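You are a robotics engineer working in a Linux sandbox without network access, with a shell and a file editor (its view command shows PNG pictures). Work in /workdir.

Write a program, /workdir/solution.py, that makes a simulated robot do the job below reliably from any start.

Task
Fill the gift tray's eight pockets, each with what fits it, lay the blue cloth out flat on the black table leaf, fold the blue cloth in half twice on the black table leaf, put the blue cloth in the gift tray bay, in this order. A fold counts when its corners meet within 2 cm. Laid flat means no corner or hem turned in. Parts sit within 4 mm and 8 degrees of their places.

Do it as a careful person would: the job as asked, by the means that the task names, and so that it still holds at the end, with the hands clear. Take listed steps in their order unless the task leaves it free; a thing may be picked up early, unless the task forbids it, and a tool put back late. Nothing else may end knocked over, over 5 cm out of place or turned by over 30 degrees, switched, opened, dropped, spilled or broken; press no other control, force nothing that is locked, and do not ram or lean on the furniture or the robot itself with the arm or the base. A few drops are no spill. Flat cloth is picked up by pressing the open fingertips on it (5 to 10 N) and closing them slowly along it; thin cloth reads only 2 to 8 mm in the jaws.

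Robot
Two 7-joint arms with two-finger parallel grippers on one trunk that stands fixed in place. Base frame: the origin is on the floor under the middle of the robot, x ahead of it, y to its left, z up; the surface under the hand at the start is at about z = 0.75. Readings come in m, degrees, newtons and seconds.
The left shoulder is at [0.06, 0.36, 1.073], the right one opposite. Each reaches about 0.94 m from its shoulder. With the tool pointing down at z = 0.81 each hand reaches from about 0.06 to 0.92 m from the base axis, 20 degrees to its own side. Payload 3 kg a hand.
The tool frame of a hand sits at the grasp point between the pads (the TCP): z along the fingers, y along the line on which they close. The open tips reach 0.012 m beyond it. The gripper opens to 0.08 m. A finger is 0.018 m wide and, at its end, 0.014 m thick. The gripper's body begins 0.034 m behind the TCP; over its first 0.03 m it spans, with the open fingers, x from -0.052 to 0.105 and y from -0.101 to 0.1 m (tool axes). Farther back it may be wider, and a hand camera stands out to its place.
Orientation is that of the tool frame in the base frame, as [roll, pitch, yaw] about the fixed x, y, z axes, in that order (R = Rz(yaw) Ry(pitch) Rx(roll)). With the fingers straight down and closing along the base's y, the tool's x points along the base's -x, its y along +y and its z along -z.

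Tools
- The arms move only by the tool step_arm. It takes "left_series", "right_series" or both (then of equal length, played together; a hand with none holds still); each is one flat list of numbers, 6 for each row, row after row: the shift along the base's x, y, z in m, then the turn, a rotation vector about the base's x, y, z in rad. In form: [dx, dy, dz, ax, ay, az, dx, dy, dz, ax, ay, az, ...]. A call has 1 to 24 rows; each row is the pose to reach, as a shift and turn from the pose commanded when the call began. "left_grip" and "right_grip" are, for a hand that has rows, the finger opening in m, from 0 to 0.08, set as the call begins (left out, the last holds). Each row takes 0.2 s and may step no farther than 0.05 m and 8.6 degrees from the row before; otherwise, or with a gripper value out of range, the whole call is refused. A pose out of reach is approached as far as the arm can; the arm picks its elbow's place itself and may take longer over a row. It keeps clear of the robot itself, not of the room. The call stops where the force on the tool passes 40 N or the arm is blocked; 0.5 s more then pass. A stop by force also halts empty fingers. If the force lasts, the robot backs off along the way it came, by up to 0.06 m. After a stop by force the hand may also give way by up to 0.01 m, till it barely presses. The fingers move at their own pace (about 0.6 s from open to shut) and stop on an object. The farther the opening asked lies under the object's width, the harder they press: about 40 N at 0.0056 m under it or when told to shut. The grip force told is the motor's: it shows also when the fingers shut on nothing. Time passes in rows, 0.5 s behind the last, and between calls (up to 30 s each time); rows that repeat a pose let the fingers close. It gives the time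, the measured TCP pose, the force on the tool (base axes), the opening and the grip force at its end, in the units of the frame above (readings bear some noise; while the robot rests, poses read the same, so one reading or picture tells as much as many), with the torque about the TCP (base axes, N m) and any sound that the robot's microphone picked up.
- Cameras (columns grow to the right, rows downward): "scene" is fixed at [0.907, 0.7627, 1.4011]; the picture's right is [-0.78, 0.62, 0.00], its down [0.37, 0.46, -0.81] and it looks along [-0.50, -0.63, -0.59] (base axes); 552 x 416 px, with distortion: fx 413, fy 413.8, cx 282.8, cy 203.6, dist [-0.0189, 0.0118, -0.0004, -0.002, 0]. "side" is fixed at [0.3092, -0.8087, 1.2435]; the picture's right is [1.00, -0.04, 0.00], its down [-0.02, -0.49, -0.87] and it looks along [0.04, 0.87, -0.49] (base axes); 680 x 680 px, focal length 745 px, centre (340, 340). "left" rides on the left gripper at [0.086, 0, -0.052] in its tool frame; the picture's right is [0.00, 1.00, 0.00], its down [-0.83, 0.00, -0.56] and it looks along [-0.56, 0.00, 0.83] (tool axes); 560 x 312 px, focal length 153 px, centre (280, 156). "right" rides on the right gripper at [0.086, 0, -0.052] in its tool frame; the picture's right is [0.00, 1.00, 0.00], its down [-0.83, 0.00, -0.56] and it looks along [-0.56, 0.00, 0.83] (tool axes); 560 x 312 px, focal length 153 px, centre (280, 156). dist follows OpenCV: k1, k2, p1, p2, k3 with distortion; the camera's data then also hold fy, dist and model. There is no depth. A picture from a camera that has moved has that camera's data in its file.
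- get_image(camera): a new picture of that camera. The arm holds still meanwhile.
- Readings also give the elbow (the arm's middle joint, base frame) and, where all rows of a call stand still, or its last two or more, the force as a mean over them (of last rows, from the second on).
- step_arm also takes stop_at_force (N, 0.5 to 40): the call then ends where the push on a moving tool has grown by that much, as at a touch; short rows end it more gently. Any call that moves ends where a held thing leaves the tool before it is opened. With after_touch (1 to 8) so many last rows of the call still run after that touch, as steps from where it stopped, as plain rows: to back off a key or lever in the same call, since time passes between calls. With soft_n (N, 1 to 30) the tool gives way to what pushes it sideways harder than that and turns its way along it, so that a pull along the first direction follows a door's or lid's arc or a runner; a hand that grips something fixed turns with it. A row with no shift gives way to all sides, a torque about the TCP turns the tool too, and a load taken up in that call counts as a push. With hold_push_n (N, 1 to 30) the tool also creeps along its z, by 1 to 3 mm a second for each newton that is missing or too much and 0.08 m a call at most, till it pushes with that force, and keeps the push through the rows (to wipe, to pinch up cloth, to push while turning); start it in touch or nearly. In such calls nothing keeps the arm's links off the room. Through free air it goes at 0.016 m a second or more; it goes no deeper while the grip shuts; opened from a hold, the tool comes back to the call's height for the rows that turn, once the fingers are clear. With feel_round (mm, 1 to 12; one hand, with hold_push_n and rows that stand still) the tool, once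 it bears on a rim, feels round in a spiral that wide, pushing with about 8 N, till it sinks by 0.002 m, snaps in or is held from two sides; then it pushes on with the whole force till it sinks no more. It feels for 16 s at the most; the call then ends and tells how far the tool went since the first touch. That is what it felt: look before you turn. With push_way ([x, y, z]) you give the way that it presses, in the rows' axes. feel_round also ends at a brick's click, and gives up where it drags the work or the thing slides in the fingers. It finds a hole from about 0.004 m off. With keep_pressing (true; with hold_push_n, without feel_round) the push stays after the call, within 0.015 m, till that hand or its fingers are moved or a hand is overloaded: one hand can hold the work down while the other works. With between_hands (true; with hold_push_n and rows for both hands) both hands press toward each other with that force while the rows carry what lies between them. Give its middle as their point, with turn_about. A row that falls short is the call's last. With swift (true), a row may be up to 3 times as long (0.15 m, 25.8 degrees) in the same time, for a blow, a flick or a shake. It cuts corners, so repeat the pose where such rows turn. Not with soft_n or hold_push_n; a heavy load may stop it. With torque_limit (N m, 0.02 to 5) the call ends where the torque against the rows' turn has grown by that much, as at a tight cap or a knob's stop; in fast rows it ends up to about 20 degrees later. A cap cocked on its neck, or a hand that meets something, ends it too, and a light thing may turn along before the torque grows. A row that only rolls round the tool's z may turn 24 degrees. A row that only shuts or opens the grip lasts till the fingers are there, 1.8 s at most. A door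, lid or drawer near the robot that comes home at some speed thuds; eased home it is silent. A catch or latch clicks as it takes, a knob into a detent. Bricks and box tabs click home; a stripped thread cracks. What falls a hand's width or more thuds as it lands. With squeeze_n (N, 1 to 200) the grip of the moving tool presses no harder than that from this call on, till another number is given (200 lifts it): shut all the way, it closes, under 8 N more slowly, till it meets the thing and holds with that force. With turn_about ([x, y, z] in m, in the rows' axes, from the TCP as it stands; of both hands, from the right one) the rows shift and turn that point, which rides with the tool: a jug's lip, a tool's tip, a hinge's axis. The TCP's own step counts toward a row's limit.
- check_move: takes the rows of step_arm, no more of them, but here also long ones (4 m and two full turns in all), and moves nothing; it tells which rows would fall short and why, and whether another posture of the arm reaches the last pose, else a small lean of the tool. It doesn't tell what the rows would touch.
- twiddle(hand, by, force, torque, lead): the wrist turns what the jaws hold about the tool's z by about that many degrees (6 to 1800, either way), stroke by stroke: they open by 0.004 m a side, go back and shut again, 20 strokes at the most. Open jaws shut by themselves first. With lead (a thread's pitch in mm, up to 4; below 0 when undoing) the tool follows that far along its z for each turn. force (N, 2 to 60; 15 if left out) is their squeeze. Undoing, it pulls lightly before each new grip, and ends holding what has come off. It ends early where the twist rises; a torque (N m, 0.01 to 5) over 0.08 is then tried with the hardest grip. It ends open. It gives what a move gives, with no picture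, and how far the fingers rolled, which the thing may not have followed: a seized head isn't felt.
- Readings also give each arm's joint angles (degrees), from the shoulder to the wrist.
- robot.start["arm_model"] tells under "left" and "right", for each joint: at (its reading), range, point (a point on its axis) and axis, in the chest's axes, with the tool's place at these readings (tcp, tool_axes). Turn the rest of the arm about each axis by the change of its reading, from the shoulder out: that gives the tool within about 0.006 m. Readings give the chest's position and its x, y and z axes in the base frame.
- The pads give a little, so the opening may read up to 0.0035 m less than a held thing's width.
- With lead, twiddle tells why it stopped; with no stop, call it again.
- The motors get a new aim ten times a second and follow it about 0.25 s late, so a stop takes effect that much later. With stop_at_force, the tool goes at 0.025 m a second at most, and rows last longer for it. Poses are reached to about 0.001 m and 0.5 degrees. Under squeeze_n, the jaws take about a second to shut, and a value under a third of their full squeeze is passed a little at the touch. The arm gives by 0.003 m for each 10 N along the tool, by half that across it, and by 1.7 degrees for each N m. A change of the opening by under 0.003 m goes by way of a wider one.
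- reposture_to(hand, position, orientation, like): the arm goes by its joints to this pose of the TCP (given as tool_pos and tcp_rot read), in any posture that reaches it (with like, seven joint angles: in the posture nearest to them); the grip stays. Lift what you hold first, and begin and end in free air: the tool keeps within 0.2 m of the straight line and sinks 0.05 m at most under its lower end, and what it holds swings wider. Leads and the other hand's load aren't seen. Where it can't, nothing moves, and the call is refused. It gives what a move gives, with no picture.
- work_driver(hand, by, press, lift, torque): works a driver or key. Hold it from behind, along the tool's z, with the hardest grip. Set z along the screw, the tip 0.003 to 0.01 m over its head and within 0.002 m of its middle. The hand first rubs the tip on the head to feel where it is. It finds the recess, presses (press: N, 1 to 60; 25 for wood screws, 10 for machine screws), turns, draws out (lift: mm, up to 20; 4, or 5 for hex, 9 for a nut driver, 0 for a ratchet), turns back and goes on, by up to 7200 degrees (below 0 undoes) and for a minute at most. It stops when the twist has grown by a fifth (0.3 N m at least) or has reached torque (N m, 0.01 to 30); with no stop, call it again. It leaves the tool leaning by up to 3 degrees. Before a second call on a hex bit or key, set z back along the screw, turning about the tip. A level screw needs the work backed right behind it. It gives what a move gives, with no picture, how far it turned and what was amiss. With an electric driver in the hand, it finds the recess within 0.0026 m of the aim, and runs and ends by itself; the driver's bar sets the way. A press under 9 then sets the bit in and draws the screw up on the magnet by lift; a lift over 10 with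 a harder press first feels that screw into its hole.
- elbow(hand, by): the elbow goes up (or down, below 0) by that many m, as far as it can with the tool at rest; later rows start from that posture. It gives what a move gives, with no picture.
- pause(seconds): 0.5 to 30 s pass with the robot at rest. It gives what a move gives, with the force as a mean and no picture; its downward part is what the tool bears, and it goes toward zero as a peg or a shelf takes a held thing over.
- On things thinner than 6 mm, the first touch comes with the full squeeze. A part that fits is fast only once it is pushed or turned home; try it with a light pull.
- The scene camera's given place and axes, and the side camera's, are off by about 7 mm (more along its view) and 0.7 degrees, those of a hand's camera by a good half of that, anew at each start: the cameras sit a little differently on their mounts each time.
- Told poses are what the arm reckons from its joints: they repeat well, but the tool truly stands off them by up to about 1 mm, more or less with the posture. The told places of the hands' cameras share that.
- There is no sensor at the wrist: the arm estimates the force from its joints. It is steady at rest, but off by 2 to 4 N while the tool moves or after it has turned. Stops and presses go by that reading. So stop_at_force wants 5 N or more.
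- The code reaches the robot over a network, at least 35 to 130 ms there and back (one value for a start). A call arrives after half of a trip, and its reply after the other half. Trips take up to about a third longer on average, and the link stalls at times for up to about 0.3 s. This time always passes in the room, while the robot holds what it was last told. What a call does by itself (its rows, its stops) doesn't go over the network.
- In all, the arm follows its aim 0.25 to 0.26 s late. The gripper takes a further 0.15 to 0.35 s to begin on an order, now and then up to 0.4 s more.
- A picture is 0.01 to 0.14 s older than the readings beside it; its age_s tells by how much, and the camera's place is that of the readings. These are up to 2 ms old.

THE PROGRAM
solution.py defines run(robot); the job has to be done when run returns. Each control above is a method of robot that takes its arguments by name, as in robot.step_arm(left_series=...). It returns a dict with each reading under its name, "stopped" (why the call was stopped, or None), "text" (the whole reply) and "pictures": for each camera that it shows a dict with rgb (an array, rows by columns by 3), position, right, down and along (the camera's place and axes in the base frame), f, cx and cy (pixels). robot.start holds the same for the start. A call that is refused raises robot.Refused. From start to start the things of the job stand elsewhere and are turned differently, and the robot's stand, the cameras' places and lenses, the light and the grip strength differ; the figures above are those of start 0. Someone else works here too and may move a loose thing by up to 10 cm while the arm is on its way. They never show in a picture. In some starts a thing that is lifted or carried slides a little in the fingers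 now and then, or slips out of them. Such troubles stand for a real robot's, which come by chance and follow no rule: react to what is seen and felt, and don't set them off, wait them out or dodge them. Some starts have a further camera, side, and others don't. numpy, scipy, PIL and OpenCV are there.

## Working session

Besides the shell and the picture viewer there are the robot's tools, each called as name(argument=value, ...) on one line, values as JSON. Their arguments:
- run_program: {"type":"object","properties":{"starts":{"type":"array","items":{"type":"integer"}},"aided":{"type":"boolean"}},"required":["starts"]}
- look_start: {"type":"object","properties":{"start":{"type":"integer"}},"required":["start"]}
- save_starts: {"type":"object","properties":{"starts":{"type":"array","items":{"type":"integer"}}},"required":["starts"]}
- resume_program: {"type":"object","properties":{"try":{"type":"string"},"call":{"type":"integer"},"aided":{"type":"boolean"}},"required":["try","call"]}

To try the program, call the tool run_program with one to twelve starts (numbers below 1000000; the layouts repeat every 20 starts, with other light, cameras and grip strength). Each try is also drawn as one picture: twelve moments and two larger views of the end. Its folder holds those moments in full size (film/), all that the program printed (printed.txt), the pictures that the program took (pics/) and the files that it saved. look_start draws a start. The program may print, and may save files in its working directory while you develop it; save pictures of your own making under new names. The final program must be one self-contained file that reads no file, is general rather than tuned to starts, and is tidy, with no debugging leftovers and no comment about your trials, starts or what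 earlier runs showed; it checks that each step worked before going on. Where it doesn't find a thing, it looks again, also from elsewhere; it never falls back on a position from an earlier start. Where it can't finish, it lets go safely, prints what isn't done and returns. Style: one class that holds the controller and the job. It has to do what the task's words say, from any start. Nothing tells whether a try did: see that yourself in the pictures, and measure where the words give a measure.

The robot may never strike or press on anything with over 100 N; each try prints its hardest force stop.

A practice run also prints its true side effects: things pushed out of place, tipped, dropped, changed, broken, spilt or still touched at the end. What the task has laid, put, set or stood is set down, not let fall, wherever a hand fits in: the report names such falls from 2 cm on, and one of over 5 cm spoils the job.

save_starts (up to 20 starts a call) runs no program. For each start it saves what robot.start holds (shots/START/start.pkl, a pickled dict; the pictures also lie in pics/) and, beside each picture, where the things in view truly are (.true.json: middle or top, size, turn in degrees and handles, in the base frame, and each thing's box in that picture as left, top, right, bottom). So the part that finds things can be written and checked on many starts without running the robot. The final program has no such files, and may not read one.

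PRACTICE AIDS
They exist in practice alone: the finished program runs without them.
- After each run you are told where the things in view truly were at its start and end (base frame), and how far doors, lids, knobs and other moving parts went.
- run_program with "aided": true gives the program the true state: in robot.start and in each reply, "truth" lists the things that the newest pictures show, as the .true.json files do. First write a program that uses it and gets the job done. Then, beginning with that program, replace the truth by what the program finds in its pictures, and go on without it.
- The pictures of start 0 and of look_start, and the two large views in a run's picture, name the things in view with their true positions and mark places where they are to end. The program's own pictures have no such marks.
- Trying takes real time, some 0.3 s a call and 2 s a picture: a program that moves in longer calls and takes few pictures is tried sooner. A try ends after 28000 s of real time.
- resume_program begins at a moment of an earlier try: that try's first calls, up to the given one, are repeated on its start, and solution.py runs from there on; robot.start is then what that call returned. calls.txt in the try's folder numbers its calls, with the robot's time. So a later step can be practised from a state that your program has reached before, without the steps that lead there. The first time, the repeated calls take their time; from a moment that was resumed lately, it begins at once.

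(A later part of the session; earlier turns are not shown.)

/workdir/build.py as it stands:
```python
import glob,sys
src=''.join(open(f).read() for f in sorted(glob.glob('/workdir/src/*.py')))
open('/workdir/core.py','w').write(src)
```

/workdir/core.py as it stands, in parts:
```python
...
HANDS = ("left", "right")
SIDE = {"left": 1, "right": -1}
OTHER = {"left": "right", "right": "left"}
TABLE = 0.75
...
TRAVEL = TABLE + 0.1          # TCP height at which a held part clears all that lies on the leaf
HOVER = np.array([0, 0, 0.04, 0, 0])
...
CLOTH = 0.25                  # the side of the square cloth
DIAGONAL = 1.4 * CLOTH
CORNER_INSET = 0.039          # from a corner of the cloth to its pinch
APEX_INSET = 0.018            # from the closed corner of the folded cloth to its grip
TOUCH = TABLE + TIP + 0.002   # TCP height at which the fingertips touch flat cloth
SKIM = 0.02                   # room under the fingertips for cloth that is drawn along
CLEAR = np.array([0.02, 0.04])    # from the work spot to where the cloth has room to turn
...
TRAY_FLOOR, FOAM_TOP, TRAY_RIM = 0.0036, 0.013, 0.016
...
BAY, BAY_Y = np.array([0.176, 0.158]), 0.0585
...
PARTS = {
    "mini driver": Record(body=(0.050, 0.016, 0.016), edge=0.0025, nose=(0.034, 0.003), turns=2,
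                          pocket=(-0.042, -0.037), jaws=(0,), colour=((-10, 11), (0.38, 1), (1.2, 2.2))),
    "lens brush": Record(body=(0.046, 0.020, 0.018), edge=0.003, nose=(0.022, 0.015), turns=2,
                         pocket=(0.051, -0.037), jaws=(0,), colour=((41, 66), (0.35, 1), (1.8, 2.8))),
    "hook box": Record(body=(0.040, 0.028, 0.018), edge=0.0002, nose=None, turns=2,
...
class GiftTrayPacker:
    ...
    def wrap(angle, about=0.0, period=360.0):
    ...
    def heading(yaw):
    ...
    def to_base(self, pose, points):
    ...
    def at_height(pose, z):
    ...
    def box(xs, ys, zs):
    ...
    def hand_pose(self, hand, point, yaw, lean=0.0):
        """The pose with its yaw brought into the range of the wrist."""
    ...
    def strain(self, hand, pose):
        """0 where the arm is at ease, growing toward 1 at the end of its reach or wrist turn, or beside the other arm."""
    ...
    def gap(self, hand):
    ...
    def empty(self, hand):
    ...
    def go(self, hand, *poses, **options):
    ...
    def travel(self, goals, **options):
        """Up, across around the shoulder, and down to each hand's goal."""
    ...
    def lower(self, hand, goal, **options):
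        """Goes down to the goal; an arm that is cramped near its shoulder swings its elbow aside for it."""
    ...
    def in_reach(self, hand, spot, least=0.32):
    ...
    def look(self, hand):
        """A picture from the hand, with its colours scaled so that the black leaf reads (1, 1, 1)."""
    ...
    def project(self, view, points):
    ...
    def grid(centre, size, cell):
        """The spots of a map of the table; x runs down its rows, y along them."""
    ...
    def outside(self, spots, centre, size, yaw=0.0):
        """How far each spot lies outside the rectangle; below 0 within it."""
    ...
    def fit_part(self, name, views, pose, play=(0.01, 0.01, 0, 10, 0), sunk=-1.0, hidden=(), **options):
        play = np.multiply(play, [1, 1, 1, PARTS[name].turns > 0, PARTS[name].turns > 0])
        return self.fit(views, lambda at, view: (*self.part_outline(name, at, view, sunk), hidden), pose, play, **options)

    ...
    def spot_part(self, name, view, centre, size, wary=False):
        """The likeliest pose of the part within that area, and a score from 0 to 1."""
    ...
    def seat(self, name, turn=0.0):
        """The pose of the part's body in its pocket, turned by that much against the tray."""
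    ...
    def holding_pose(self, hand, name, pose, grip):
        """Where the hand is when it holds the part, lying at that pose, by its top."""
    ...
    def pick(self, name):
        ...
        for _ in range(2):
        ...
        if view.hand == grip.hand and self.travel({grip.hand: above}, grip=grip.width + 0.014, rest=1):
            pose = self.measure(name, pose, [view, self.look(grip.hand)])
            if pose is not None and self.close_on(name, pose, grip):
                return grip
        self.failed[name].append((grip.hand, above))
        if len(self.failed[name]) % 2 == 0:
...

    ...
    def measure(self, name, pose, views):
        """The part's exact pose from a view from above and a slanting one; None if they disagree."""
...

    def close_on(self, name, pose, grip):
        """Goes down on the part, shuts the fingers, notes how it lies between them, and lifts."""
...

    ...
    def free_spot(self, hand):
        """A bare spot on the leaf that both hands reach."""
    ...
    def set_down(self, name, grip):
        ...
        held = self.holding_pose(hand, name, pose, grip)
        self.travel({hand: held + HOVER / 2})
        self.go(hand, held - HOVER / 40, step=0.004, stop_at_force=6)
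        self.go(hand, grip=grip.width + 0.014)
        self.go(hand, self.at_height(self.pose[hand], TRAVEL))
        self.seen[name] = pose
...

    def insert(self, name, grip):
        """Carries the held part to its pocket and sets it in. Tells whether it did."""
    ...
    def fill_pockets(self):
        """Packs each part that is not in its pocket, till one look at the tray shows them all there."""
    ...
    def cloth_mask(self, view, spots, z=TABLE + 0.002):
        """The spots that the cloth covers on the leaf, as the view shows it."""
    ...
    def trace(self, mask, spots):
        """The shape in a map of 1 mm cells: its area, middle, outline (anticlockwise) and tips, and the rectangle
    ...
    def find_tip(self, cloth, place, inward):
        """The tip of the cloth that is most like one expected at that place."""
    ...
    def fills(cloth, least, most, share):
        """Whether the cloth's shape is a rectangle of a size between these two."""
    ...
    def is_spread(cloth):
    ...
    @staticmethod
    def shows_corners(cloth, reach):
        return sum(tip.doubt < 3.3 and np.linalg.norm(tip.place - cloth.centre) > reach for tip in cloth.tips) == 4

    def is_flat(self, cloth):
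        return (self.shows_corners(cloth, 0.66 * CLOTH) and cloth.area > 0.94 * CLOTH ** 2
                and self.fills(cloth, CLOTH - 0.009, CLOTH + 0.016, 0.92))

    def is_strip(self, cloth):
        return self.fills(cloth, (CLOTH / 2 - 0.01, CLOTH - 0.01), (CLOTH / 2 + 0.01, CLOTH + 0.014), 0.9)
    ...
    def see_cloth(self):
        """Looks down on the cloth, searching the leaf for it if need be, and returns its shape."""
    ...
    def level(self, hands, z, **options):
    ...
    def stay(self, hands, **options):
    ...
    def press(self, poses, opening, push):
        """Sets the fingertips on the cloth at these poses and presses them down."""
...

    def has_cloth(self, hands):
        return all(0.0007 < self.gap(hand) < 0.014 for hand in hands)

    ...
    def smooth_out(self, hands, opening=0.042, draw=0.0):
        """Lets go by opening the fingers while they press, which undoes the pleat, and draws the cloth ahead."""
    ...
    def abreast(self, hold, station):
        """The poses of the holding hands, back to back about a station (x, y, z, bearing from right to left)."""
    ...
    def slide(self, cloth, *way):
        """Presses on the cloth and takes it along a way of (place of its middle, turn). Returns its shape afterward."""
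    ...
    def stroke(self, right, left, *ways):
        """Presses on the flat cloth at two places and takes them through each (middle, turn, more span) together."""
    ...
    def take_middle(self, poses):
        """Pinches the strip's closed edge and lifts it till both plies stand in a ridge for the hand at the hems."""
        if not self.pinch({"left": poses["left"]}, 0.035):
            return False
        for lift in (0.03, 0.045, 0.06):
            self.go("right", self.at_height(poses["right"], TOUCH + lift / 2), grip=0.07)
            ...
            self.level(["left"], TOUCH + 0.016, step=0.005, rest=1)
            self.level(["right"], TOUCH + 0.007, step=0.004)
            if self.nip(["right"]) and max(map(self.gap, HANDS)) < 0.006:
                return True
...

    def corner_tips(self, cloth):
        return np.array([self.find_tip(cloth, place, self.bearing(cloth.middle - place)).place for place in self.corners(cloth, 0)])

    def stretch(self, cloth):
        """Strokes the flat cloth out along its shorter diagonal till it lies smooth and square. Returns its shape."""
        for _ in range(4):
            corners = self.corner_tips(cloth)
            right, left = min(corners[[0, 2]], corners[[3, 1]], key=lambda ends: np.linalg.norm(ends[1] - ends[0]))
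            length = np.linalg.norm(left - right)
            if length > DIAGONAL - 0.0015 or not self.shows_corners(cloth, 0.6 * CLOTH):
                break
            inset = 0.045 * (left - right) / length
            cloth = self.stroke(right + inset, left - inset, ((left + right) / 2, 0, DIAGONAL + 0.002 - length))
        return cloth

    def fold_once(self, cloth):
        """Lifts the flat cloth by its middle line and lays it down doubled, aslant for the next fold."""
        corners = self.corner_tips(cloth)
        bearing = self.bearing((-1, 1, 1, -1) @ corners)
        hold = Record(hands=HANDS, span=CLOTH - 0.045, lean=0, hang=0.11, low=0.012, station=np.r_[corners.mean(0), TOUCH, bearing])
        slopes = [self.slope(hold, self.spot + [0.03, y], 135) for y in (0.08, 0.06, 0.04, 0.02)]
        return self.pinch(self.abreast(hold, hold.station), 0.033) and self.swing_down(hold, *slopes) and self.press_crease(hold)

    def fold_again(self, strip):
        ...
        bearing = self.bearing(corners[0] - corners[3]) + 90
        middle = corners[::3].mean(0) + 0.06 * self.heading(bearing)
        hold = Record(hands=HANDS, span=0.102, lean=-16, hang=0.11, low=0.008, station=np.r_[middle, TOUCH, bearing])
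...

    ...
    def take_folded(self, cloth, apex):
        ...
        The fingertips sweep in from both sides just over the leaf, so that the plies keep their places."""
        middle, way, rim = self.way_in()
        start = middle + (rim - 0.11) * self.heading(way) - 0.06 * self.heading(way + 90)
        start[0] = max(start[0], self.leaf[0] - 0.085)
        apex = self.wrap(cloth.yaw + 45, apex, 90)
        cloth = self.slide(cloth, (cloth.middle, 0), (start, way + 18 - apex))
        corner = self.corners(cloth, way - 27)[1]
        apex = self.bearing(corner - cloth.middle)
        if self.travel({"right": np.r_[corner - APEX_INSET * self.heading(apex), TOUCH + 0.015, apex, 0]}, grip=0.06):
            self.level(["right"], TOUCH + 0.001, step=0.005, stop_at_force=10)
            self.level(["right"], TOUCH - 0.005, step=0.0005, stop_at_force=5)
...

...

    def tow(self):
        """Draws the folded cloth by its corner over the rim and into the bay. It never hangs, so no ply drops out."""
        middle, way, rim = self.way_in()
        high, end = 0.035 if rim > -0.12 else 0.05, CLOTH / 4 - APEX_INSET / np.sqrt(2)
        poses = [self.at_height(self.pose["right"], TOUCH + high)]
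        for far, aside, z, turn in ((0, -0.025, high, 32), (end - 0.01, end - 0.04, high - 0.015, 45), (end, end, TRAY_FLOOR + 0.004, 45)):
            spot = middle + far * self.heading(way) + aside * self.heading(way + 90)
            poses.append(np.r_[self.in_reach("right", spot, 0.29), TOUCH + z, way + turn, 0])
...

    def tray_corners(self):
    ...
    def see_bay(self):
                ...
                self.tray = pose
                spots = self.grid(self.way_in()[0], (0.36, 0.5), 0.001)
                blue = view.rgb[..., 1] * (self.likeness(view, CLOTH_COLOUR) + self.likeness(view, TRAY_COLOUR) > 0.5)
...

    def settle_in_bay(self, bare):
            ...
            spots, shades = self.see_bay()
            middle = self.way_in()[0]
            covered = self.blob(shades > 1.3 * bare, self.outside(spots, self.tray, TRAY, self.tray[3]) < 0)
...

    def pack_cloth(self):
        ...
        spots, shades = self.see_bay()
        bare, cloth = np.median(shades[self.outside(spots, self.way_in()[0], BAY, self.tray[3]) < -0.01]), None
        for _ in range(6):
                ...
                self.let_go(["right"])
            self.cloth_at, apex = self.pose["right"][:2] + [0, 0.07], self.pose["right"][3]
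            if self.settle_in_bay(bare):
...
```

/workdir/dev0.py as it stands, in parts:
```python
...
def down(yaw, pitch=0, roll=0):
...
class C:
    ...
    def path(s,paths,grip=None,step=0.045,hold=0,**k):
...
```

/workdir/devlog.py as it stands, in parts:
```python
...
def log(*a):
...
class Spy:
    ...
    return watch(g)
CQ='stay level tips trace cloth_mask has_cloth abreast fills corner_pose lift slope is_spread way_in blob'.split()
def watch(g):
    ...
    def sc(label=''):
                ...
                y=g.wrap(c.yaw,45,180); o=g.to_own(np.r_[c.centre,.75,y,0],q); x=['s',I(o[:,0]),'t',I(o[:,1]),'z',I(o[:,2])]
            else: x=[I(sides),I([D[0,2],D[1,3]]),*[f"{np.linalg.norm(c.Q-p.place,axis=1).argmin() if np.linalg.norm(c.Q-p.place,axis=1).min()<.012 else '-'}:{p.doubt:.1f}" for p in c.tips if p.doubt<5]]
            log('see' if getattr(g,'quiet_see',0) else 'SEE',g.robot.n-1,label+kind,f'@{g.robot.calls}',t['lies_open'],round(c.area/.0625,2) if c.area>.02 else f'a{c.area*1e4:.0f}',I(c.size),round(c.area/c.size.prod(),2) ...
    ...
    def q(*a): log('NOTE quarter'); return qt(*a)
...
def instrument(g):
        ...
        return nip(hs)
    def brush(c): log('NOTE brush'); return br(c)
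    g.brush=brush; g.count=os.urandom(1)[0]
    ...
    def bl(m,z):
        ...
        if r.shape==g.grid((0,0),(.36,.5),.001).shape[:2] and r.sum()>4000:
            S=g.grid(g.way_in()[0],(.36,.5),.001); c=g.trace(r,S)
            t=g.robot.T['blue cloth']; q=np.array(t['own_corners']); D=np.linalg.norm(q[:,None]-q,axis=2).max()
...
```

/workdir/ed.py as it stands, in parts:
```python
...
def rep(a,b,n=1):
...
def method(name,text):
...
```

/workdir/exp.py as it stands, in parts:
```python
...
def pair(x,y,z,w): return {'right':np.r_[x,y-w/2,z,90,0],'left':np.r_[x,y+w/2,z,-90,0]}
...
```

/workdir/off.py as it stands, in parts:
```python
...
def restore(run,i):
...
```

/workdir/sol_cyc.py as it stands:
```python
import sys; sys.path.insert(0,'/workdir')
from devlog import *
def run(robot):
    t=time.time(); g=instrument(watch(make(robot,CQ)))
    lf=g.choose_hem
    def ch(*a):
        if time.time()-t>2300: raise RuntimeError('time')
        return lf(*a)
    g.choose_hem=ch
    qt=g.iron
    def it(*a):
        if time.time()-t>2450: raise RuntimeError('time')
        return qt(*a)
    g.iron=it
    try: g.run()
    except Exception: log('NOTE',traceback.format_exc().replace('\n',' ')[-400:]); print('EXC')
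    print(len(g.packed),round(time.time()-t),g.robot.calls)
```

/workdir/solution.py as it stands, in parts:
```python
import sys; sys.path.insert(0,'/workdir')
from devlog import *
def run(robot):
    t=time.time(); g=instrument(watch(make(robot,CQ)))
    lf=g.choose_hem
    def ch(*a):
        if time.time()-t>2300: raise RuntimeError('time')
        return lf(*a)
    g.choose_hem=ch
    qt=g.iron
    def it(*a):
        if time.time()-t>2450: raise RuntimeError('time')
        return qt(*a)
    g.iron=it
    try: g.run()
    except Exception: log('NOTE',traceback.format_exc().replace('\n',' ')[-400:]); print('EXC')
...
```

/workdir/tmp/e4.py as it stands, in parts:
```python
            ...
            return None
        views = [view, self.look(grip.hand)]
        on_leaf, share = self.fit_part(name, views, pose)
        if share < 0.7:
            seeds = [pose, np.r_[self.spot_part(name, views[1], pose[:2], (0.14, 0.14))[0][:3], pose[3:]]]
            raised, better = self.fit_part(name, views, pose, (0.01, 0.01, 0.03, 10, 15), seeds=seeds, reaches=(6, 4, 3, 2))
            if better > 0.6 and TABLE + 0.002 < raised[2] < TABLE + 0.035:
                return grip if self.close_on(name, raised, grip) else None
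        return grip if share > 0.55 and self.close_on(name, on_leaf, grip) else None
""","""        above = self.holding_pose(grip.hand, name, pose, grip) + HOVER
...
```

View /workdir/tmp/a.png

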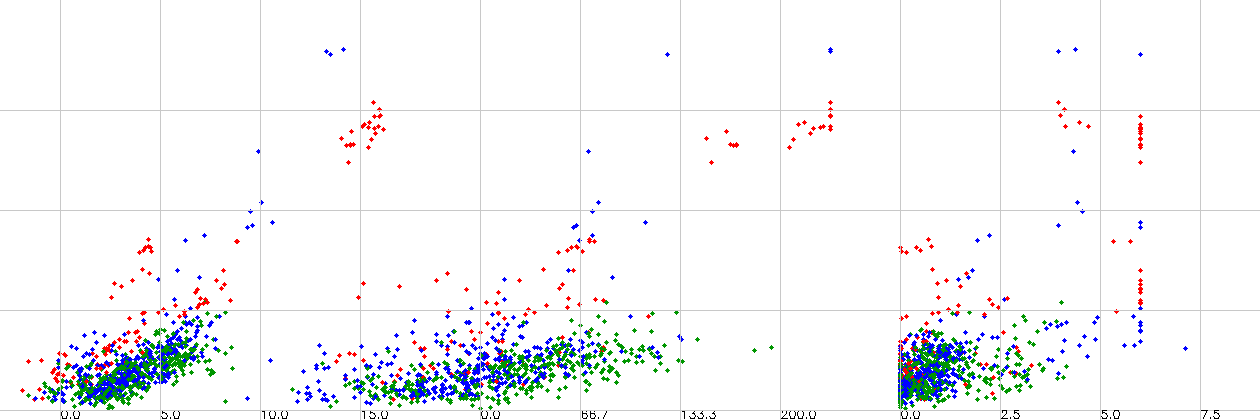

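```bash
cd /workdir; cat ed.py | head -20; for x in "108_start167 screw" "107_start140 gel"; do set -- $x; grep -E "^ *(spot_part|measure) \($2" runs/$1/log.txt | sed -E 's/\b0\././g; s/, \.75, \.0, \.0//g' | awk -F@ -v m=$([ $2 = gel ] && echo 0 || echo 205) '$2>m' | cut -c1-110 | sed -n "$([ $2 = gel ] && echo 8,22 || echo 1,16)p"; done
```

```text
import glob
def rep(a,b,n=1):
    hits=[f for f in glob.glob('/workdir/src/*.py') if a in open(f).read()]
    assert len(hits)==1,(a,hits); s=open(hits[0]).read(); assert s.count(a)==n,(a,s.count(a)); open(hits[0],'w').write(s.replace(a,b))
def method(name,text):
    import re
    for f in glob.glob('/workdir/src/*.py'):
        s=open(f).read(); m=re.search(r'^(    @staticmethod\n)?    def '+name+r'\(.*?(?=^    (?:def |@|# -)|^def |\Z)',s,re.S|re.M)
        if m:
            open(f,'w').write(s[:m.start()]+(text.strip('\n')+'\n\n' if text else '')+s[m.end():]); return
    raise KeyError(name)
  spot_part (screw vial, v64, (.464, .1078), (.46, .48)) -> ([.29, .2678], .7069) @208
  spot_part (screw vial, v65, (.464, -.413), (.46, .48)) -> ([.366, -.399], .5383) @208
  spot_part (screw vial, v66, (.464, .3875), (.46, .48)) -> ([.288, .2715], .6247) @211
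  spot_part (screw vial, v67, (.464, -.1534), (.46, .48)) -> ([.386, -.1374], .8189) @211
    spot_part (screw vial, v68, [.386, -.1374], (.3, .3)) -> ([.384, -.1374], .8884) @214
    spot_part (screw vial, v70, [.384, -.1388], (.14, .14)) -> ([.378, -.1408], .8259) @218
   measure (screw vial, [.384, -.1388], (v68, v70)) -> None @218
    spot_part (screw vial, v71, [.384, -.1374], (.3, .3)) -> ([.384, -.1374], .8898) @220
    spot_part (screw vial, v73, [.3841, -.1389], (.14, .14)) -> ([.3901, -.1369], .883) @225
   measure (screw vial, [.3841, -.1389], (v71, v73)) -> None @225
  spot_part (screw vial, v74, (.464, .1087), (.46, .48)) -> ([.29, .2687], .7317) @229
  spot_part (screw vial, v75, (.464, -.4128), (.46, .48)) -> ([.37, -.3988], .5624) @229
  spot_part (screw vial, v76, (.464, .3888), (.46, .48)) -> ([.288, .2708], .5381) @232
  spot_part (screw vial, v77, (.464, -.1527), (.46, .48)) -> ([.386, -.1387], .711) @232
    spot_part (screw vial, v78, [.29, .2687], (.3, .3)) -> ([.282, .2727], .6945) @235
    spot_part (screw vial, v80, [.282, .2727], (.3, .3)) -> ([.284, .2667], .7255) @240
    spot_part (gel pot, v79, [.434, .1191], (.14, .14)) -> ([.432, .1271], .8218) @305
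   measure (gel pot, [.434, .1191], (v78, v79)) -> None @305
    spot_part (gel pot, v80, [.436, .116], (.3, .3)) -> ([.436, .114], .7324) @307
    spot_part (gel pot, v81, [.4342, .1189], (.14, .14)) -> ([.4322, .1269], .8263) @309
   measure (gel pot, [.4342, .1189], (v80, v81)) -> None @309
  spot_part (gel pot, v82, (.46, .2556), (.46, .48)) -> ([.442, .1116], .6576) @312
  spot_part (gel pot, v85, (.46, -.0016), (.46, .48)) -> ([.438, .1164], .5485) @315
    spot_part (gel pot, v86, [.442, .1116], (.3, .3)) -> ([.436, .1156], .7218) @318
    spot_part (gel pot, v87, [.436, .1156], (.3, .3)) -> ([.436, .1156], .7246) @321
    spot_part (gel pot, v89, [.4339, .1188], (.14, .14)) -> ([.4419, .0988], .7037) @325
   measure (gel pot, [.4339, .1188], (v87, v89)) -> None @325
    spot_part (gel pot, v90, [.436, .1156], (.3, .3)) -> ([.436, .1156], .7426) @328
    spot_part (gel pot, v91, [.4341, .1188], (.14, .14)) -> ([.4321, .1268], .8254) @330
   measure (gel pot, [.4341, .1188], (v90, v91)) -> None @330
  spot_part (gel pot, v92, (.46, .2555), (.46, .48)) -> ([.44, .1095], .5116) @333
```

```bash
cd /workdir && cat > tmp/e1.py <<'E'
import sys; sys.path.insert(0,'/workdir')
from ed import *
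# toppled parts
rep("play = np.multiply(play, [1, 1, 1, PARTS[name].turns > 0, PARTS[name].turns > 0])",
    "play = np.multiply(play, [1, 1, 1] + 2 * [bool(PARTS[name].turns or pose[4])])")
rep("""            pose = self.measure(name, pose, [view, self.look(grip.hand)])
            if pose is not None and self.close_on(name, pose, grip):
                return grip
""","""            views = [view, self.look(grip.hand)]
            exact = self.measure(name, pose, views)
            if exact is not None and self.close_on(name, exact, grip):
                return grip
            toppled = self.measure_toppled(name, pose, views) if exact is None and not PARTS[name].turns else None
            if toppled is not None and self.stand_up(name, grip.hand, *toppled):
                return None
""")
rep("""    def close_on(self""",'''    def measure_toppled(self, name, pose, views):
        """The middle of a round part that lies on its side and the bearing of its lid, or None."""
        width, _, height = PARTS[name].body
        seeds = [np.r_[pose[:2] - height / 2 * self.heading(yaw), TABLE + width / 2, yaw, 90] for yaw in range(0, 180, 20)]
        pose, share = max((self.fit_part(name, views, seed, (0.003, 0.01, 0.01, 15, 0), reaches=(6, 4, 3, 2)) for seed in seeds),
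                          key=lambda fitted: fitted[1])
        if share < 0.6:
            return None
        middle = self.to_base(pose, (0, 0, height / 2))
        return middle, max(pose[3], pose[3] + 180, key=lambda way: self.lettering(name, views[0].hand, middle, way))

    def lettering(self, name, hand, middle, way):
        """Looks at the end of a toppled part that faces that way. Tells how much print it shows."""
        width, _, height = PARTS[name].body
        face = np.r_[middle[:2] + height / 2 * self.heading(way), middle[2], way, 90]
        poses = [self.hand_pose(hand, self.to_base(face, (-width / 2 - 0.025, 0, 0.015)), way + turn) for turn in (180, 150, 210)]
        self.travel({hand: min(poses, key=lambda at: self.strain(hand, at))}, grip=0.08, rest=1)
        view, spots = self.look(hand), np.linspace(-0.25, 0.25, 15) * width
        pixels = self.project(view, self.to_base(face, self.box(spots, spots, (0,))))
        shades = ndimage.map_coordinates(view.rgb.mean(2), pixels.T[::-1], order=1, mode="nearest")
        return shades.std() / shades.mean()

    def stand_up(self, name, hand, middle, lid):
        """Picks a toppled part up, tilts it till it will settle on its base, and sets it down. Tells whether it did."""
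        width, _, height = PARTS[name].body
        tilt = self.bearing((width, height)) + 12
        ends = (np.r_[middle[:2], max(middle[2] + 0.004, TABLE + 0.017)],
                np.r_[self.free_spot(hand), TABLE + np.hypot(width, height) / 2 + 0.003])
        ways = [[self.hand_pose(hand, end, lid + turn, tilt * share) for end, share in zip(ends, shares)]
                for turn, shares in ((0, (0.65, -0.35)), (180, (-0.35, 0.65)))]
        take, leave = min(ways, key=lambda way: max(self.strain(hand, at) for at in way) + self.chance.uniform(0, 0.5))
        taken = self.travel({hand: take + HOVER}, grip=width + 0.016) and self.lower(hand, take, step=0.005, stop_at_force=8)
        if taken:
            self.go(hand, grip=0, squeeze_n=200)
            if not self.empty(hand) and self.travel({hand: leave + HOVER / 2}):
                self.lower(hand, leave, step=0.003, stop_at_force=6)
                self.seen[name] = np.r_[leave[:2], TABLE, 0, 0]
            self.go(hand, grip=width + 0.008, rest=3)
        self.go(hand, self.at_height(self.pose[hand], TRAVEL))
        return taken

    def close_on(self''')
rep("""        self.travel({hand: held + HOVER / 2})
        self.go(hand, held - HOVER / 40""","""        self.travel({hand: held + HOVER / 2})
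        if self.empty(hand):
            return
        self.go(hand, held - HOVER / 40""")
# corners
method('shows_corners','''
    def corner_tips(self, cloth):
        """The ends of a spread cloth along its diagonals, and how far each falls short of where the sides meet."""
        corners = self.corners(cloth, 0)
        ways = self.heading(self.bearing((corners - cloth.middle).T)).T
        short = (corners * ways).sum(1) - (cloth.outline @ ways.T).max(0)
        return corners - (short[:, None] - 0.002) * ways, short
''')
rep('''    def corner_tips(self, cloth):
        return np.array([self.find_tip(cloth, place, self.bearing(cloth.middle - place)).place for place in self.corners(cloth, 0)])

''','')
method('is_flat','''
    def is_flat(self, cloth):
        return (cloth.area > 0.94 * CLOTH ** 2 and self.fills(cloth, CLOTH - 0.009, CLOTH + 0.016, 0.92)
                and self.corner_tips(cloth)[1].max() < BLUNT)
''')
rep("APEX_INSET = 0.018 ","BLUNT = 0.0085                # a corner that falls short by more than this is turned in\nAPEX_INSET = 0.018 ")
method('brush','''
    def brush(self, cloth, corner=None):
        """Holds the cloth down with one hand while the other lays that corner, or a turned-in one, over and presses it flat."""
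        tips, short = self.corner_tips(cloth)
        if corner is None and short.max() < BLUNT:
            return cloth
        corner = short.argmax() if corner is None else corner
        crease = np.linalg.norm(tips[corner] - cloth.centre)
        way, end = (tips[corner] - cloth.centre) / crease, crease + short[corner] - 0.016
        hand = "left" if way[1] > 0 else "right"
        cloth = self.slide(cloth, (self.spot - 0.05 * way, 0))
        station = np.r_[cloth.centre, TOUCH, self.bearing(SIDE[hand] * way)]
        if self.press(self.abreast(Record(hands=HANDS, span=0.18, lean=0), station), 0.004, 5):
            self.stay([OTHER[hand]], rest=2, hold_push_n=8, keep_pressing=True)
            for far in sorted({min(crease, end), end}):
                self.level([hand], TOUCH + 0.003)
                self.go(hand, np.r_[cloth.centre + far * way, self.pose[hand][2:]], step=0.006)
                self.stay([hand], rest=7, hold_push_n=7)
        self.level(HANDS, TRAVEL, step=0.02, grip=0.02)
        return self.see_cloth()
''')
method('stretch','''
    def stretch(self, cloth):
        """Strokes the flat cloth out along its shorter diagonal till it lies smooth and square.
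        Where a diagonal stays short, a corner stands up. Returns the cloth's shape."""
        for strokes_left in range(4, -1, -1):
            if not self.is_spread(cloth):
                break
            tips, short = self.corner_tips(cloth)
            ends = min([0, 2], [3, 1], key=lambda pair: np.linalg.norm(tips[pair[1]] - tips[pair[0]]))
            right, left = tips[ends]
            length = np.linalg.norm(left - right)
            if length > DIAGONAL - (0.003 if strokes_left else 0.008) or short.max() > BLUNT + 0.003:
                break
            if strokes_left:
                inset = 0.045 * (left - right) / length
                cloth = self.stroke(right + inset, left - inset, ((left + right) / 2, 0, DIAGONAL + 0.002 - length))
            else:
                cloth = self.brush(self.brush(cloth, ends[0]), ends[1])
        return cloth
''')
# folds
rep("""        corners = self.corner_tips(cloth)
        bearing = self.bearing((-1, 1, 1, -1) @ corners)
        hold = Record(hands=HANDS, span=CLOTH - 0.045, lean=0, hang=0.11, low=0.012, station=np.r_[corners.mean(0), TOUCH, bearing])
""","""        corners = self.corner_tips(cloth)[0]
        bearing = self.bearing((-1, 1, 1, -1) @ corners)
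        middle = corners.mean(0) + 0.002 * self.heading(bearing + 90)
        hold = Record(hands=HANDS, span=CLOTH - 0.045, lean=0, hang=0.11, low=0.012, station=np.r_[middle, TOUCH, bearing])
""")
rep("middle = corners[::3].mean(0) + 0.06 * self.heading(bearing)","middle = corners[::3].mean(0) + 0.061 * self.heading(bearing) + 0.0025 * self.heading(bearing + 90)")
method('pinch','''
    def pinch(self, poses, opening, least=ONE_PLY):
        """Pinches the cloth up at these poses. If a hand gets too little of it, all let go again."""
        if self.press(poses, opening, 7):
            self.stay(poses, rest=1, hold_push_n=7, grip=0, squeeze_n=7.5)
            if self.has_cloth(poses, least):
                self.stay(poses, rest=1, hold_push_n=4, grip=0, squeeze_n=30)
                if self.has_cloth(poses):
                    return True
            self.smooth_out(poses, opening)
        self.level(poses, TRAVEL, step=0.02)
        return False
''')
method('has_cloth','''
    def has_cloth(self, hands, least=ONE_PLY):
        return all(least < self.gap(hand) < 0.014 for hand in hands)
''')
rep("SKIM = 0.02 ","ONE_PLY, TWO_PLIES = 0.0007, 0.00245    # the least that a pleat reads in gently shut jaws\nSKIM = 0.02 ")
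method('nip','''
    def nip(self, hands, least=ONE_PLY):
        """Shuts the fingers gently, and firmly if they got enough cloth. Tells whether they hold it."""
        self.stay(hands, grip=0, squeeze_n=7.5)
        return min(map(self.gap, hands)) > least and self.stay(hands, grip=0, squeeze_n=30) and self.has_cloth(hands)
''')
rep("""if not self.pinch({"left": poses["left"]}, 0.035):""","""if not self.pinch({"left": poses["left"]}, 0.035, TWO_PLIES):""")
rep("for lift in (0.03, 0.045, 0.06):","for lift, level, least in ((0.033, 0.006, TWO_PLIES), (0.045, 0.004, TWO_PLIES), (0.06, 0.002, ONE_PLY)):")
rep("""TOUCH + 0.007, step=0.004)
            if self.nip(["right"]) and""","""TOUCH + level, step=0.004)
            if self.nip(["right"], least) and""")
rep("if self.has_cloth(poses, least):","if min(map(self.gap, poses)) > least:")
rep("""    def has_cloth(self, hands, least=ONE_PLY):
        return all(least <""","""    def has_cloth(self, hands):
        return all(ONE_PLY <""")
# tow
rep('''        middle, way, rim = self.way_in()
        start = middle + (rim - 0.11) * self.heading(way) - 0.06 * self.heading(way + 90)
        start[0] = max(start[0], self.leaf[0] - 0.085)
        apex = self.wrap(cloth.yaw + 45, apex, 90)
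        cloth = self.slide(cloth, (cloth.middle, 0), (start, way + 18 - apex))
        corner = self.corners(cloth, way - 27)[1]
        apex = self.bearing(corner - cloth.middle)
        if self.travel({"right": np.r_[corner - APEX_INSET * self.heading(apex), TOUCH + 0.015, apex, 0]}, grip=0.06):
''','''        start = self.way_in()[0]
        start[0] = np.clip(start[0], self.leaf[0] - 0.085, self.leaf[0] + 0.06)
        turn = self.wrap(start[3] - self.wrap(cloth.yaw + 45, apex, 90))
        cloth = self.slide(cloth, (cloth.middle, 0), (start[:2], turn))
        corner = self.corners(cloth, start[3] - 45)[1]
        apex = self.bearing(corner - cloth.middle)
        if self.travel({"right": self.towing_pose(np.r_[corner - APEX_INSET * self.heading(apex), 0.015, apex])}, grip=0.06):
''')
method('way_in','''
    def bay(self):
        return self.to_base(self.tray, (0, BAY_Y, 0))[:2]

    def way_in(self):
        """The folded cloth's way into the bay, as (x, y, height, bearing of its corner): first where its middle
        starts, then where the corner is drawn. It comes in aslant, from the side that is clear of the slender vial."""
        way = self.wrap(self.tray[3], -90, 90)
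        side = np.sign((self.seat("screw vial")[:2] - self.bay()) @ self.heading(way + 90))
        rim, end = ((self.tray_corners() - self.bay()) @ self.heading(way)).min(), CLOTH / 4 - APEX_INSET / np.sqrt(2)
        if rim > -0.12:
            steps = [(rim - 0.11, -0.06, 0, 18), (0, -0.025, 0.035, 32), (end - 0.01, end - 0.04, 0.02, 45)]
        else:
            steps = [(rim - 0.11, -0.085, 0, 5), (rim + 0.12, -0.07, 0.055, 10), (0, -0.025, 0.05, 32), (end - 0.01, end - 0.04, 0.035, 45)]
        return [np.r_[self.bay() + far * self.heading(way) + side * aside * self.heading(way + 90), z, way + side * turn]
                for far, aside, z, turn in steps + [(end, end, TRAY_FLOOR + 0.004, 45)]]

    def towing_pose(self, step):
        """The right hand's pose at a step of the way into the bay, turned so that the wrist can follow it to the end."""
        last = self.way_in()[-1][3]
        return np.r_[self.in_reach("right", step[:2], 0.29), TOUCH + step[2], step[3] + self.wrap(last, 0, 180) - last, 0]
''')
method('tow','''
    def tow(self):
        """Draws the folded cloth by its corner over the rim and into the bay. It never hangs, so no ply drops out."""
        poses = [self.towing_pose(step) for step in self.way_in()[1:]]
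        poses.insert(0, self.at_height(self.pose["right"], poses[0][2]))
        return all(self.lower("right", pose, step=0.012) and self.has_cloth(["right"]) for pose in poses)
''')
rep("self.grid(self.way_in()[0], (0.36","self.grid(self.bay(), (0.36")
rep("middle = self.way_in()[0]","middle = self.bay()")
rep("self.outside(spots, self.way_in()[0], BAY","self.outside(spots, self.bay(), BAY")
rep('''self.cloth_at, apex = self.pose["right"][:2] + [0, 0.07], self.pose["right"][3]''','''self.cloth_at, apex = self.pose["right"][:2] + [0, 0.07], self.wrap(self.pose["right"][3], -90, 180)''')
E
python3 tmp/e1.py && python3 build.py && python3 lint.py; sed -i 's/g.way_in()\[0\]/g.bay()/g; s/is_spread way_in blob/is_spread way_in blob bay towing_pose tray_corners/' devlog.py
cat > tmp/t1.py <<'E'
import sys; sys.path.insert(0,'/workdir')
from off import *
import time
for r,n,ps in(('108_start167','screw vial',((68,70),(71,73))),('107_start140','gel pot',((78,79),(80,81),(87,89)))):
    for a,b in ps:
        g,v=restore(r,a); v2=view(g,glob.glob(f'runs/{r}*')[0][5:],b); t=v.T[n]
        p,s=g.spot_part(n,v,t['centre'][:2],(.1,.1)); L=[]
        g.travel=lambda *a,**k:1; g.look=lambda h:v2; f=g.lettering; g.lettering=lambda *a:(L.append((round(a[3]),round(f(*a),3))),L[-1][1])[1]
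        fp=g.fit_part; S=[]; g.fit_part=lambda *a,**k:(S.append(fp(*a,**k)),S[-1])[1]
        t0=time.time(); print(g.measure_toppled(n,p,[v,v2]),t['centre'],t['yaw'],L,'hand',round(g.pose[v.hand][3]),[round(s*100) for _,s in S],round(time.time()-t0,1))
for d in sorted(glob.glob('runs/10[78]*')):
    L=[l.split() for l in open(d+'/log.txt') if l.startswith('SEE')]
    for k in range(1,len(L)):
        if L[k][2]=='STRIP' and L[k-1][2]=='FLAT':
            g,v=restore(d[5:],int(L[k-1][1])); q=np.array(v.T['blue cloth']['own_corners'])
            S=g.grid((g.leaf[0],q[:,1].mean()),(.5,.5),.001); c=g.trace(g.cloth_mask(v,S),S); T,s=g.corner_tips(c); q=q[[np.linalg.norm(q[:,:2]-p,axis=1).argmin() for p in T]]
            print(d[-3:],(np.linalg.norm(T[:2]-T[2:],axis=1)*1e3).round(),(np.linalg.norm(q[:2]-q[2:],axis=1)*1e3).round(),(s*1e3).round(),((q[:,2]-.75)*1e3).round(),((T-q[:,:2]).mean(0)*1e3).round(1))
for r in ('108_start162','108_start168','108_start161','107_start159','108_start174'):
    g,v=restore(r,80); print(r,g.leaf,[(np.round(g.towing_pose(s)[[0,1,3]],2).tolist(),round(float(g.strain('right',g.towing_pose(s))),1)) for s in g.way_in()])
E
python3 tmp/t1.py
```

```text
missing set() unused set()
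undefined set() unused globals set() lines 1612 widest 140
(array([ 0.385 , -0.1373,  0.7622]), np.float64(83.16871656330889)) [0.386, -0.138, 0.761] -12.0 [(83, np.float32(0.109)), (263, np.float32(0.07))] hand 15 [36, 39, 57, 81, 82, 81, 84, 41, 24] 0.6
(array([ 0.3847, -0.1369,  0.763 ]), np.float64(79.68474769278455)) [0.386, -0.138, 0.761] -12.0 [(80, np.float32(0.151)), (260, np.float32(0.065))] hand -15 [46, 30, 72, 70, 69, 71, 28, 33, 38] 0.6
(array([0.4363, 0.1142, 0.771 ]), np.float64(293.5237581142401)) [0.436, 0.114, 0.77] 19.0 [(114, np.float32(0.053)), (294, np.float32(0.088))] hand 15 [27, 34, 25, 25, 37, 68, 66, 69, 28] 0.6
(array([0.4359, 0.115 , 0.7704]), np.float64(291.04399999547803)) [0.436, 0.114, 0.77] 19.0 [(111, np.float32(0.049)), (291, np.float32(0.078))] hand 15 [29, 39, 26, 27, 72, 69, 71, 71, 29] 0.6
(array([0.4368, 0.1139, 0.7686]), np.float64(114.33009595745119)) [0.436, 0.114, 0.77] 19.0 [(114, np.float32(0.469)), (294, np.float32(0.323))] hand -45 [25, 21, 18, 23, 18, 93, 95, 94, 28] 0.6
142 [348. 347.] [345. 341.] [2. 4. 4. 2.] [ 1. 10.  3.  1.] [0.9 2. ]
143 [350. 350.] [344. 348.] [4. 3. 3. 1.] [2. 1. 2. 1.] [-1.9  0.7]
145 [349. 350.] [346. 347.] [5. 1. 3. 1.] [1. 1. 2. 1.] [ 0.9 -1.2]
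151 [350. 345.] [349. 345.] [4. 1. 1. 2.] [1. 1. 1. 1.] [ 1.1 -1.8]
152 [350. 348.] [347. 344.] [ 6. -0.  4. -1.] [1. 4. 1. 2.] [-0.8  0.4]
153 [350. 352.] [347. 349.] [ 4.  1.  3. -0.] [1. 1. 2. 2.] [2.4 0.5]
156 [350. 350.] [348. 345.] [ 3. -1.  4.  1.] [1. 6. 1. 4.] [1.1 1.3]
159 [350. 350.] [347. 347.] [4. 2. 4. 0.] [1. 1. 2. 3.] [ 0.9 -1.4]
160 [344. 343.] [346. 332.] [3. 3. 9. 2.] [ 2. 19. -2.  1.] [3.5 0.6]
162 [350. 350.] [348. 348.] [3. 2. 2. 3.] [3. 1. 1. 2.] [1.7 1.1]
164 [346. 347.] [343. 343.] [5. 6. 3. 4.] [2. 1. 2. 1.] [ 0.  -0.6]
164 [350. 350.] [345. 345.] [3. 2. 1. 5.] [2. 3. 6. 2.] [ 0.4 -0.2]
166 [346. 348.] [344. 347.] [3. 5. 3. 3.] [2. 1. 1. 1.] [1.1 0.6]
168 [349. 351.] [348. 340.] [2. 3. 3. 2.] [ 1. 11.  1.  8.] [-1.3  1.1]
169 [348. 345.] [344. 339.] [0. 7. 0. 4.] [6. 8. 6. 1.] [-1.1  2.2]
170 [347. 345.] [347. 344.] [3. 3. 5. 2.] [1. 1. 1. 1.] [ 0.5 -0.2]
172 [342. 345.] [339. 343.] [1. 1. 1. 7.] [ 6.  5.  1. -2.] [2.4 0.9]
174 [349. 350.] [347. 345.] [ 2.  2.  5. -0.] [1. 8. 1. 5.] [0.9 0.1]
177 [344. 348.] [330. 347.] [1. 3. 4. 4.] [ 1.  1. 24.  1.] [-2.8  1.4]
108_start162 [0.516 0.02 ] [([0.57, -0.13, 89.2], 0.0), ([0.57, -0.36, 84.2], 0.0), ([0.53, -0.45, 62.2], 0.0), ([0.5, -0.49, 49.2], 0.0), ([0.46, -0.5, 49.2], 0.0)]
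108_start168 [ 0.516 -0.056] [([0.55, -0.25, 92.36], 0.0), ([0.56, -0.48, 87.36], 0.0), ([0.53, -0.56, 65.36], 0.0), ([0.5, -0.61, 52.36], 0.0), ([0.46, -0.62, 52.36], 0.0)]
108_start161 [0.612 0.   ] [([0.67, -0.04, 88.75], 0.0), ([0.67, -0.27, 83.75], 0.0), ([0.63, -0.35, 61.75], 0.0), ([0.6, -0.4, 48.75], 0.0), ([0.56, -0.41, 48.75], 0.0)]
107_start159 [ 0.564 -0.056] [([0.47, -0.12, -74.96], 0.4), ([0.5, -0.33, -60.96], 0.0), ([0.53, -0.37, -47.96], 0.0), ([0.57, -0.38, -47.96], 0.0)]
108_start174 [ 0.416 -0.008] [([0.34, -0.11, -75.54], 1.0), ([0.36, -0.3, -61.54], 0.1), ([0.4, -0.34, -48.54], 0.0), ([0.44, -0.35, -48.54], 0.0)]
```

```bash
cd /workdir && python3 - <<'E'
from ed import *
rep("(0.003 if strokes_left else 0.008)","(0.0015 if strokes_left else 0.004)")
s=open('devlog.py').read()
s=s.replace("def brush(c): log('NOTE brush'); return br(c)","def brush(*c): log('NOTE brush'); return br(*c)")
s=s.replace("I([D[0,2],D[1,3]]),*","I([D[0,2],D[1,3],q[:,2].max()-.75]),*")
s+='''
def topple(g,name):
    w,_,h=PARTS[name].body; H='right'; spot=g.free_spot(H); grip=Record(hand=H,turn=PARTS[name].jaws[0],lean=0,width=w)
    p=g.holding_pose(H,name,g.seat(name),grip); p[3]=g.wrap(p[3],20,180)
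    g.travel({H:p+HOVER/2},grip=w+.006); g.lower(H,p,step=.005,stop_at_force=8); g.go(H,grip=0,squeeze_n=200)
    q=np.r_[spot,p[2]-TRAY_FLOOR,0,0]; g.travel({H:q+HOVER/2}); g.go(H,q,step=.005); g.go(H,grip=w+.016)
    y=g.count%120-30; q=np.r_[spot,TABLE+.018,y,43]; g.travel({H:q+HOVER}); g.go(H,q,step=.005,stop_at_force=8); g.go(H,grip=0)
    q=np.r_[spot,TABLE+np.hypot(w,h)/2+.004,y,-25]; g.travel({H:q+HOVER/2}); g.go(H,q,step=.004,stop_at_force=6); g.go(H,grip=w+.006,rest=4); g.level([H],TRAVEL)
    g.packed.discard(name); g.seen[name]=np.r_[spot,TABLE,0,0]; g.failed[name]=[]
    def tilt(l): g.look(H); log('NOTE',l,name[:3],g.robot.T[name].get('tilt'),g.robot.n-1,f'@{g.robot.calls}')
    tilt('toppled'); su,le,pk=g.stand_up,g.lettering,g.pack; n=[]
    g.stand_up=lambda *a:(su(*a),tilt('stood'))[0]
    def let(*a): r=le(*a); log('NOTE print',round(float(r),3)); return r
    def pack(x):
        n.append(1)
        if len(n)>4: raise RuntimeError('topple')
        pk(x)
    g.lettering,g.pack=let,pack; g.fill_pockets()
'''
open('devlog.py','w').write(s)
s=open('sol_cyc.py').read()
s=s.replace("2300","2000").replace("2450","2100").replace("    try: g.run()\n","""    sv=g.survey
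    def survey(*a):
        if g.spot is not None or time.time()-t>1300: raise RuntimeError('survey')
        return sv(*a)
    g.survey=survey
    try:
        g.run(); log('NOTE tilts',[g.robot.T[n].get('tilt',0) for n in PARTS],round(time.time()-t))
        if time.time()-t<2000 and len(g.packed)==8: topple(g,('screw vial','gel pot','screw vial','pad pot')[g.count%4])
""")
open('sol_cyc.py','w').write(s)
s=open('fs.py').read().replace("r'F\\[.{7}\\]$'","r'F\\[[0-9,]*\\]$'"); open('fs.py','w').write(s)
E
python3 build.py; cp sol_cyc.py solution.py; python3 -c "import solution"; cp -r src tmp/src_109
```

```text
(no output)
```

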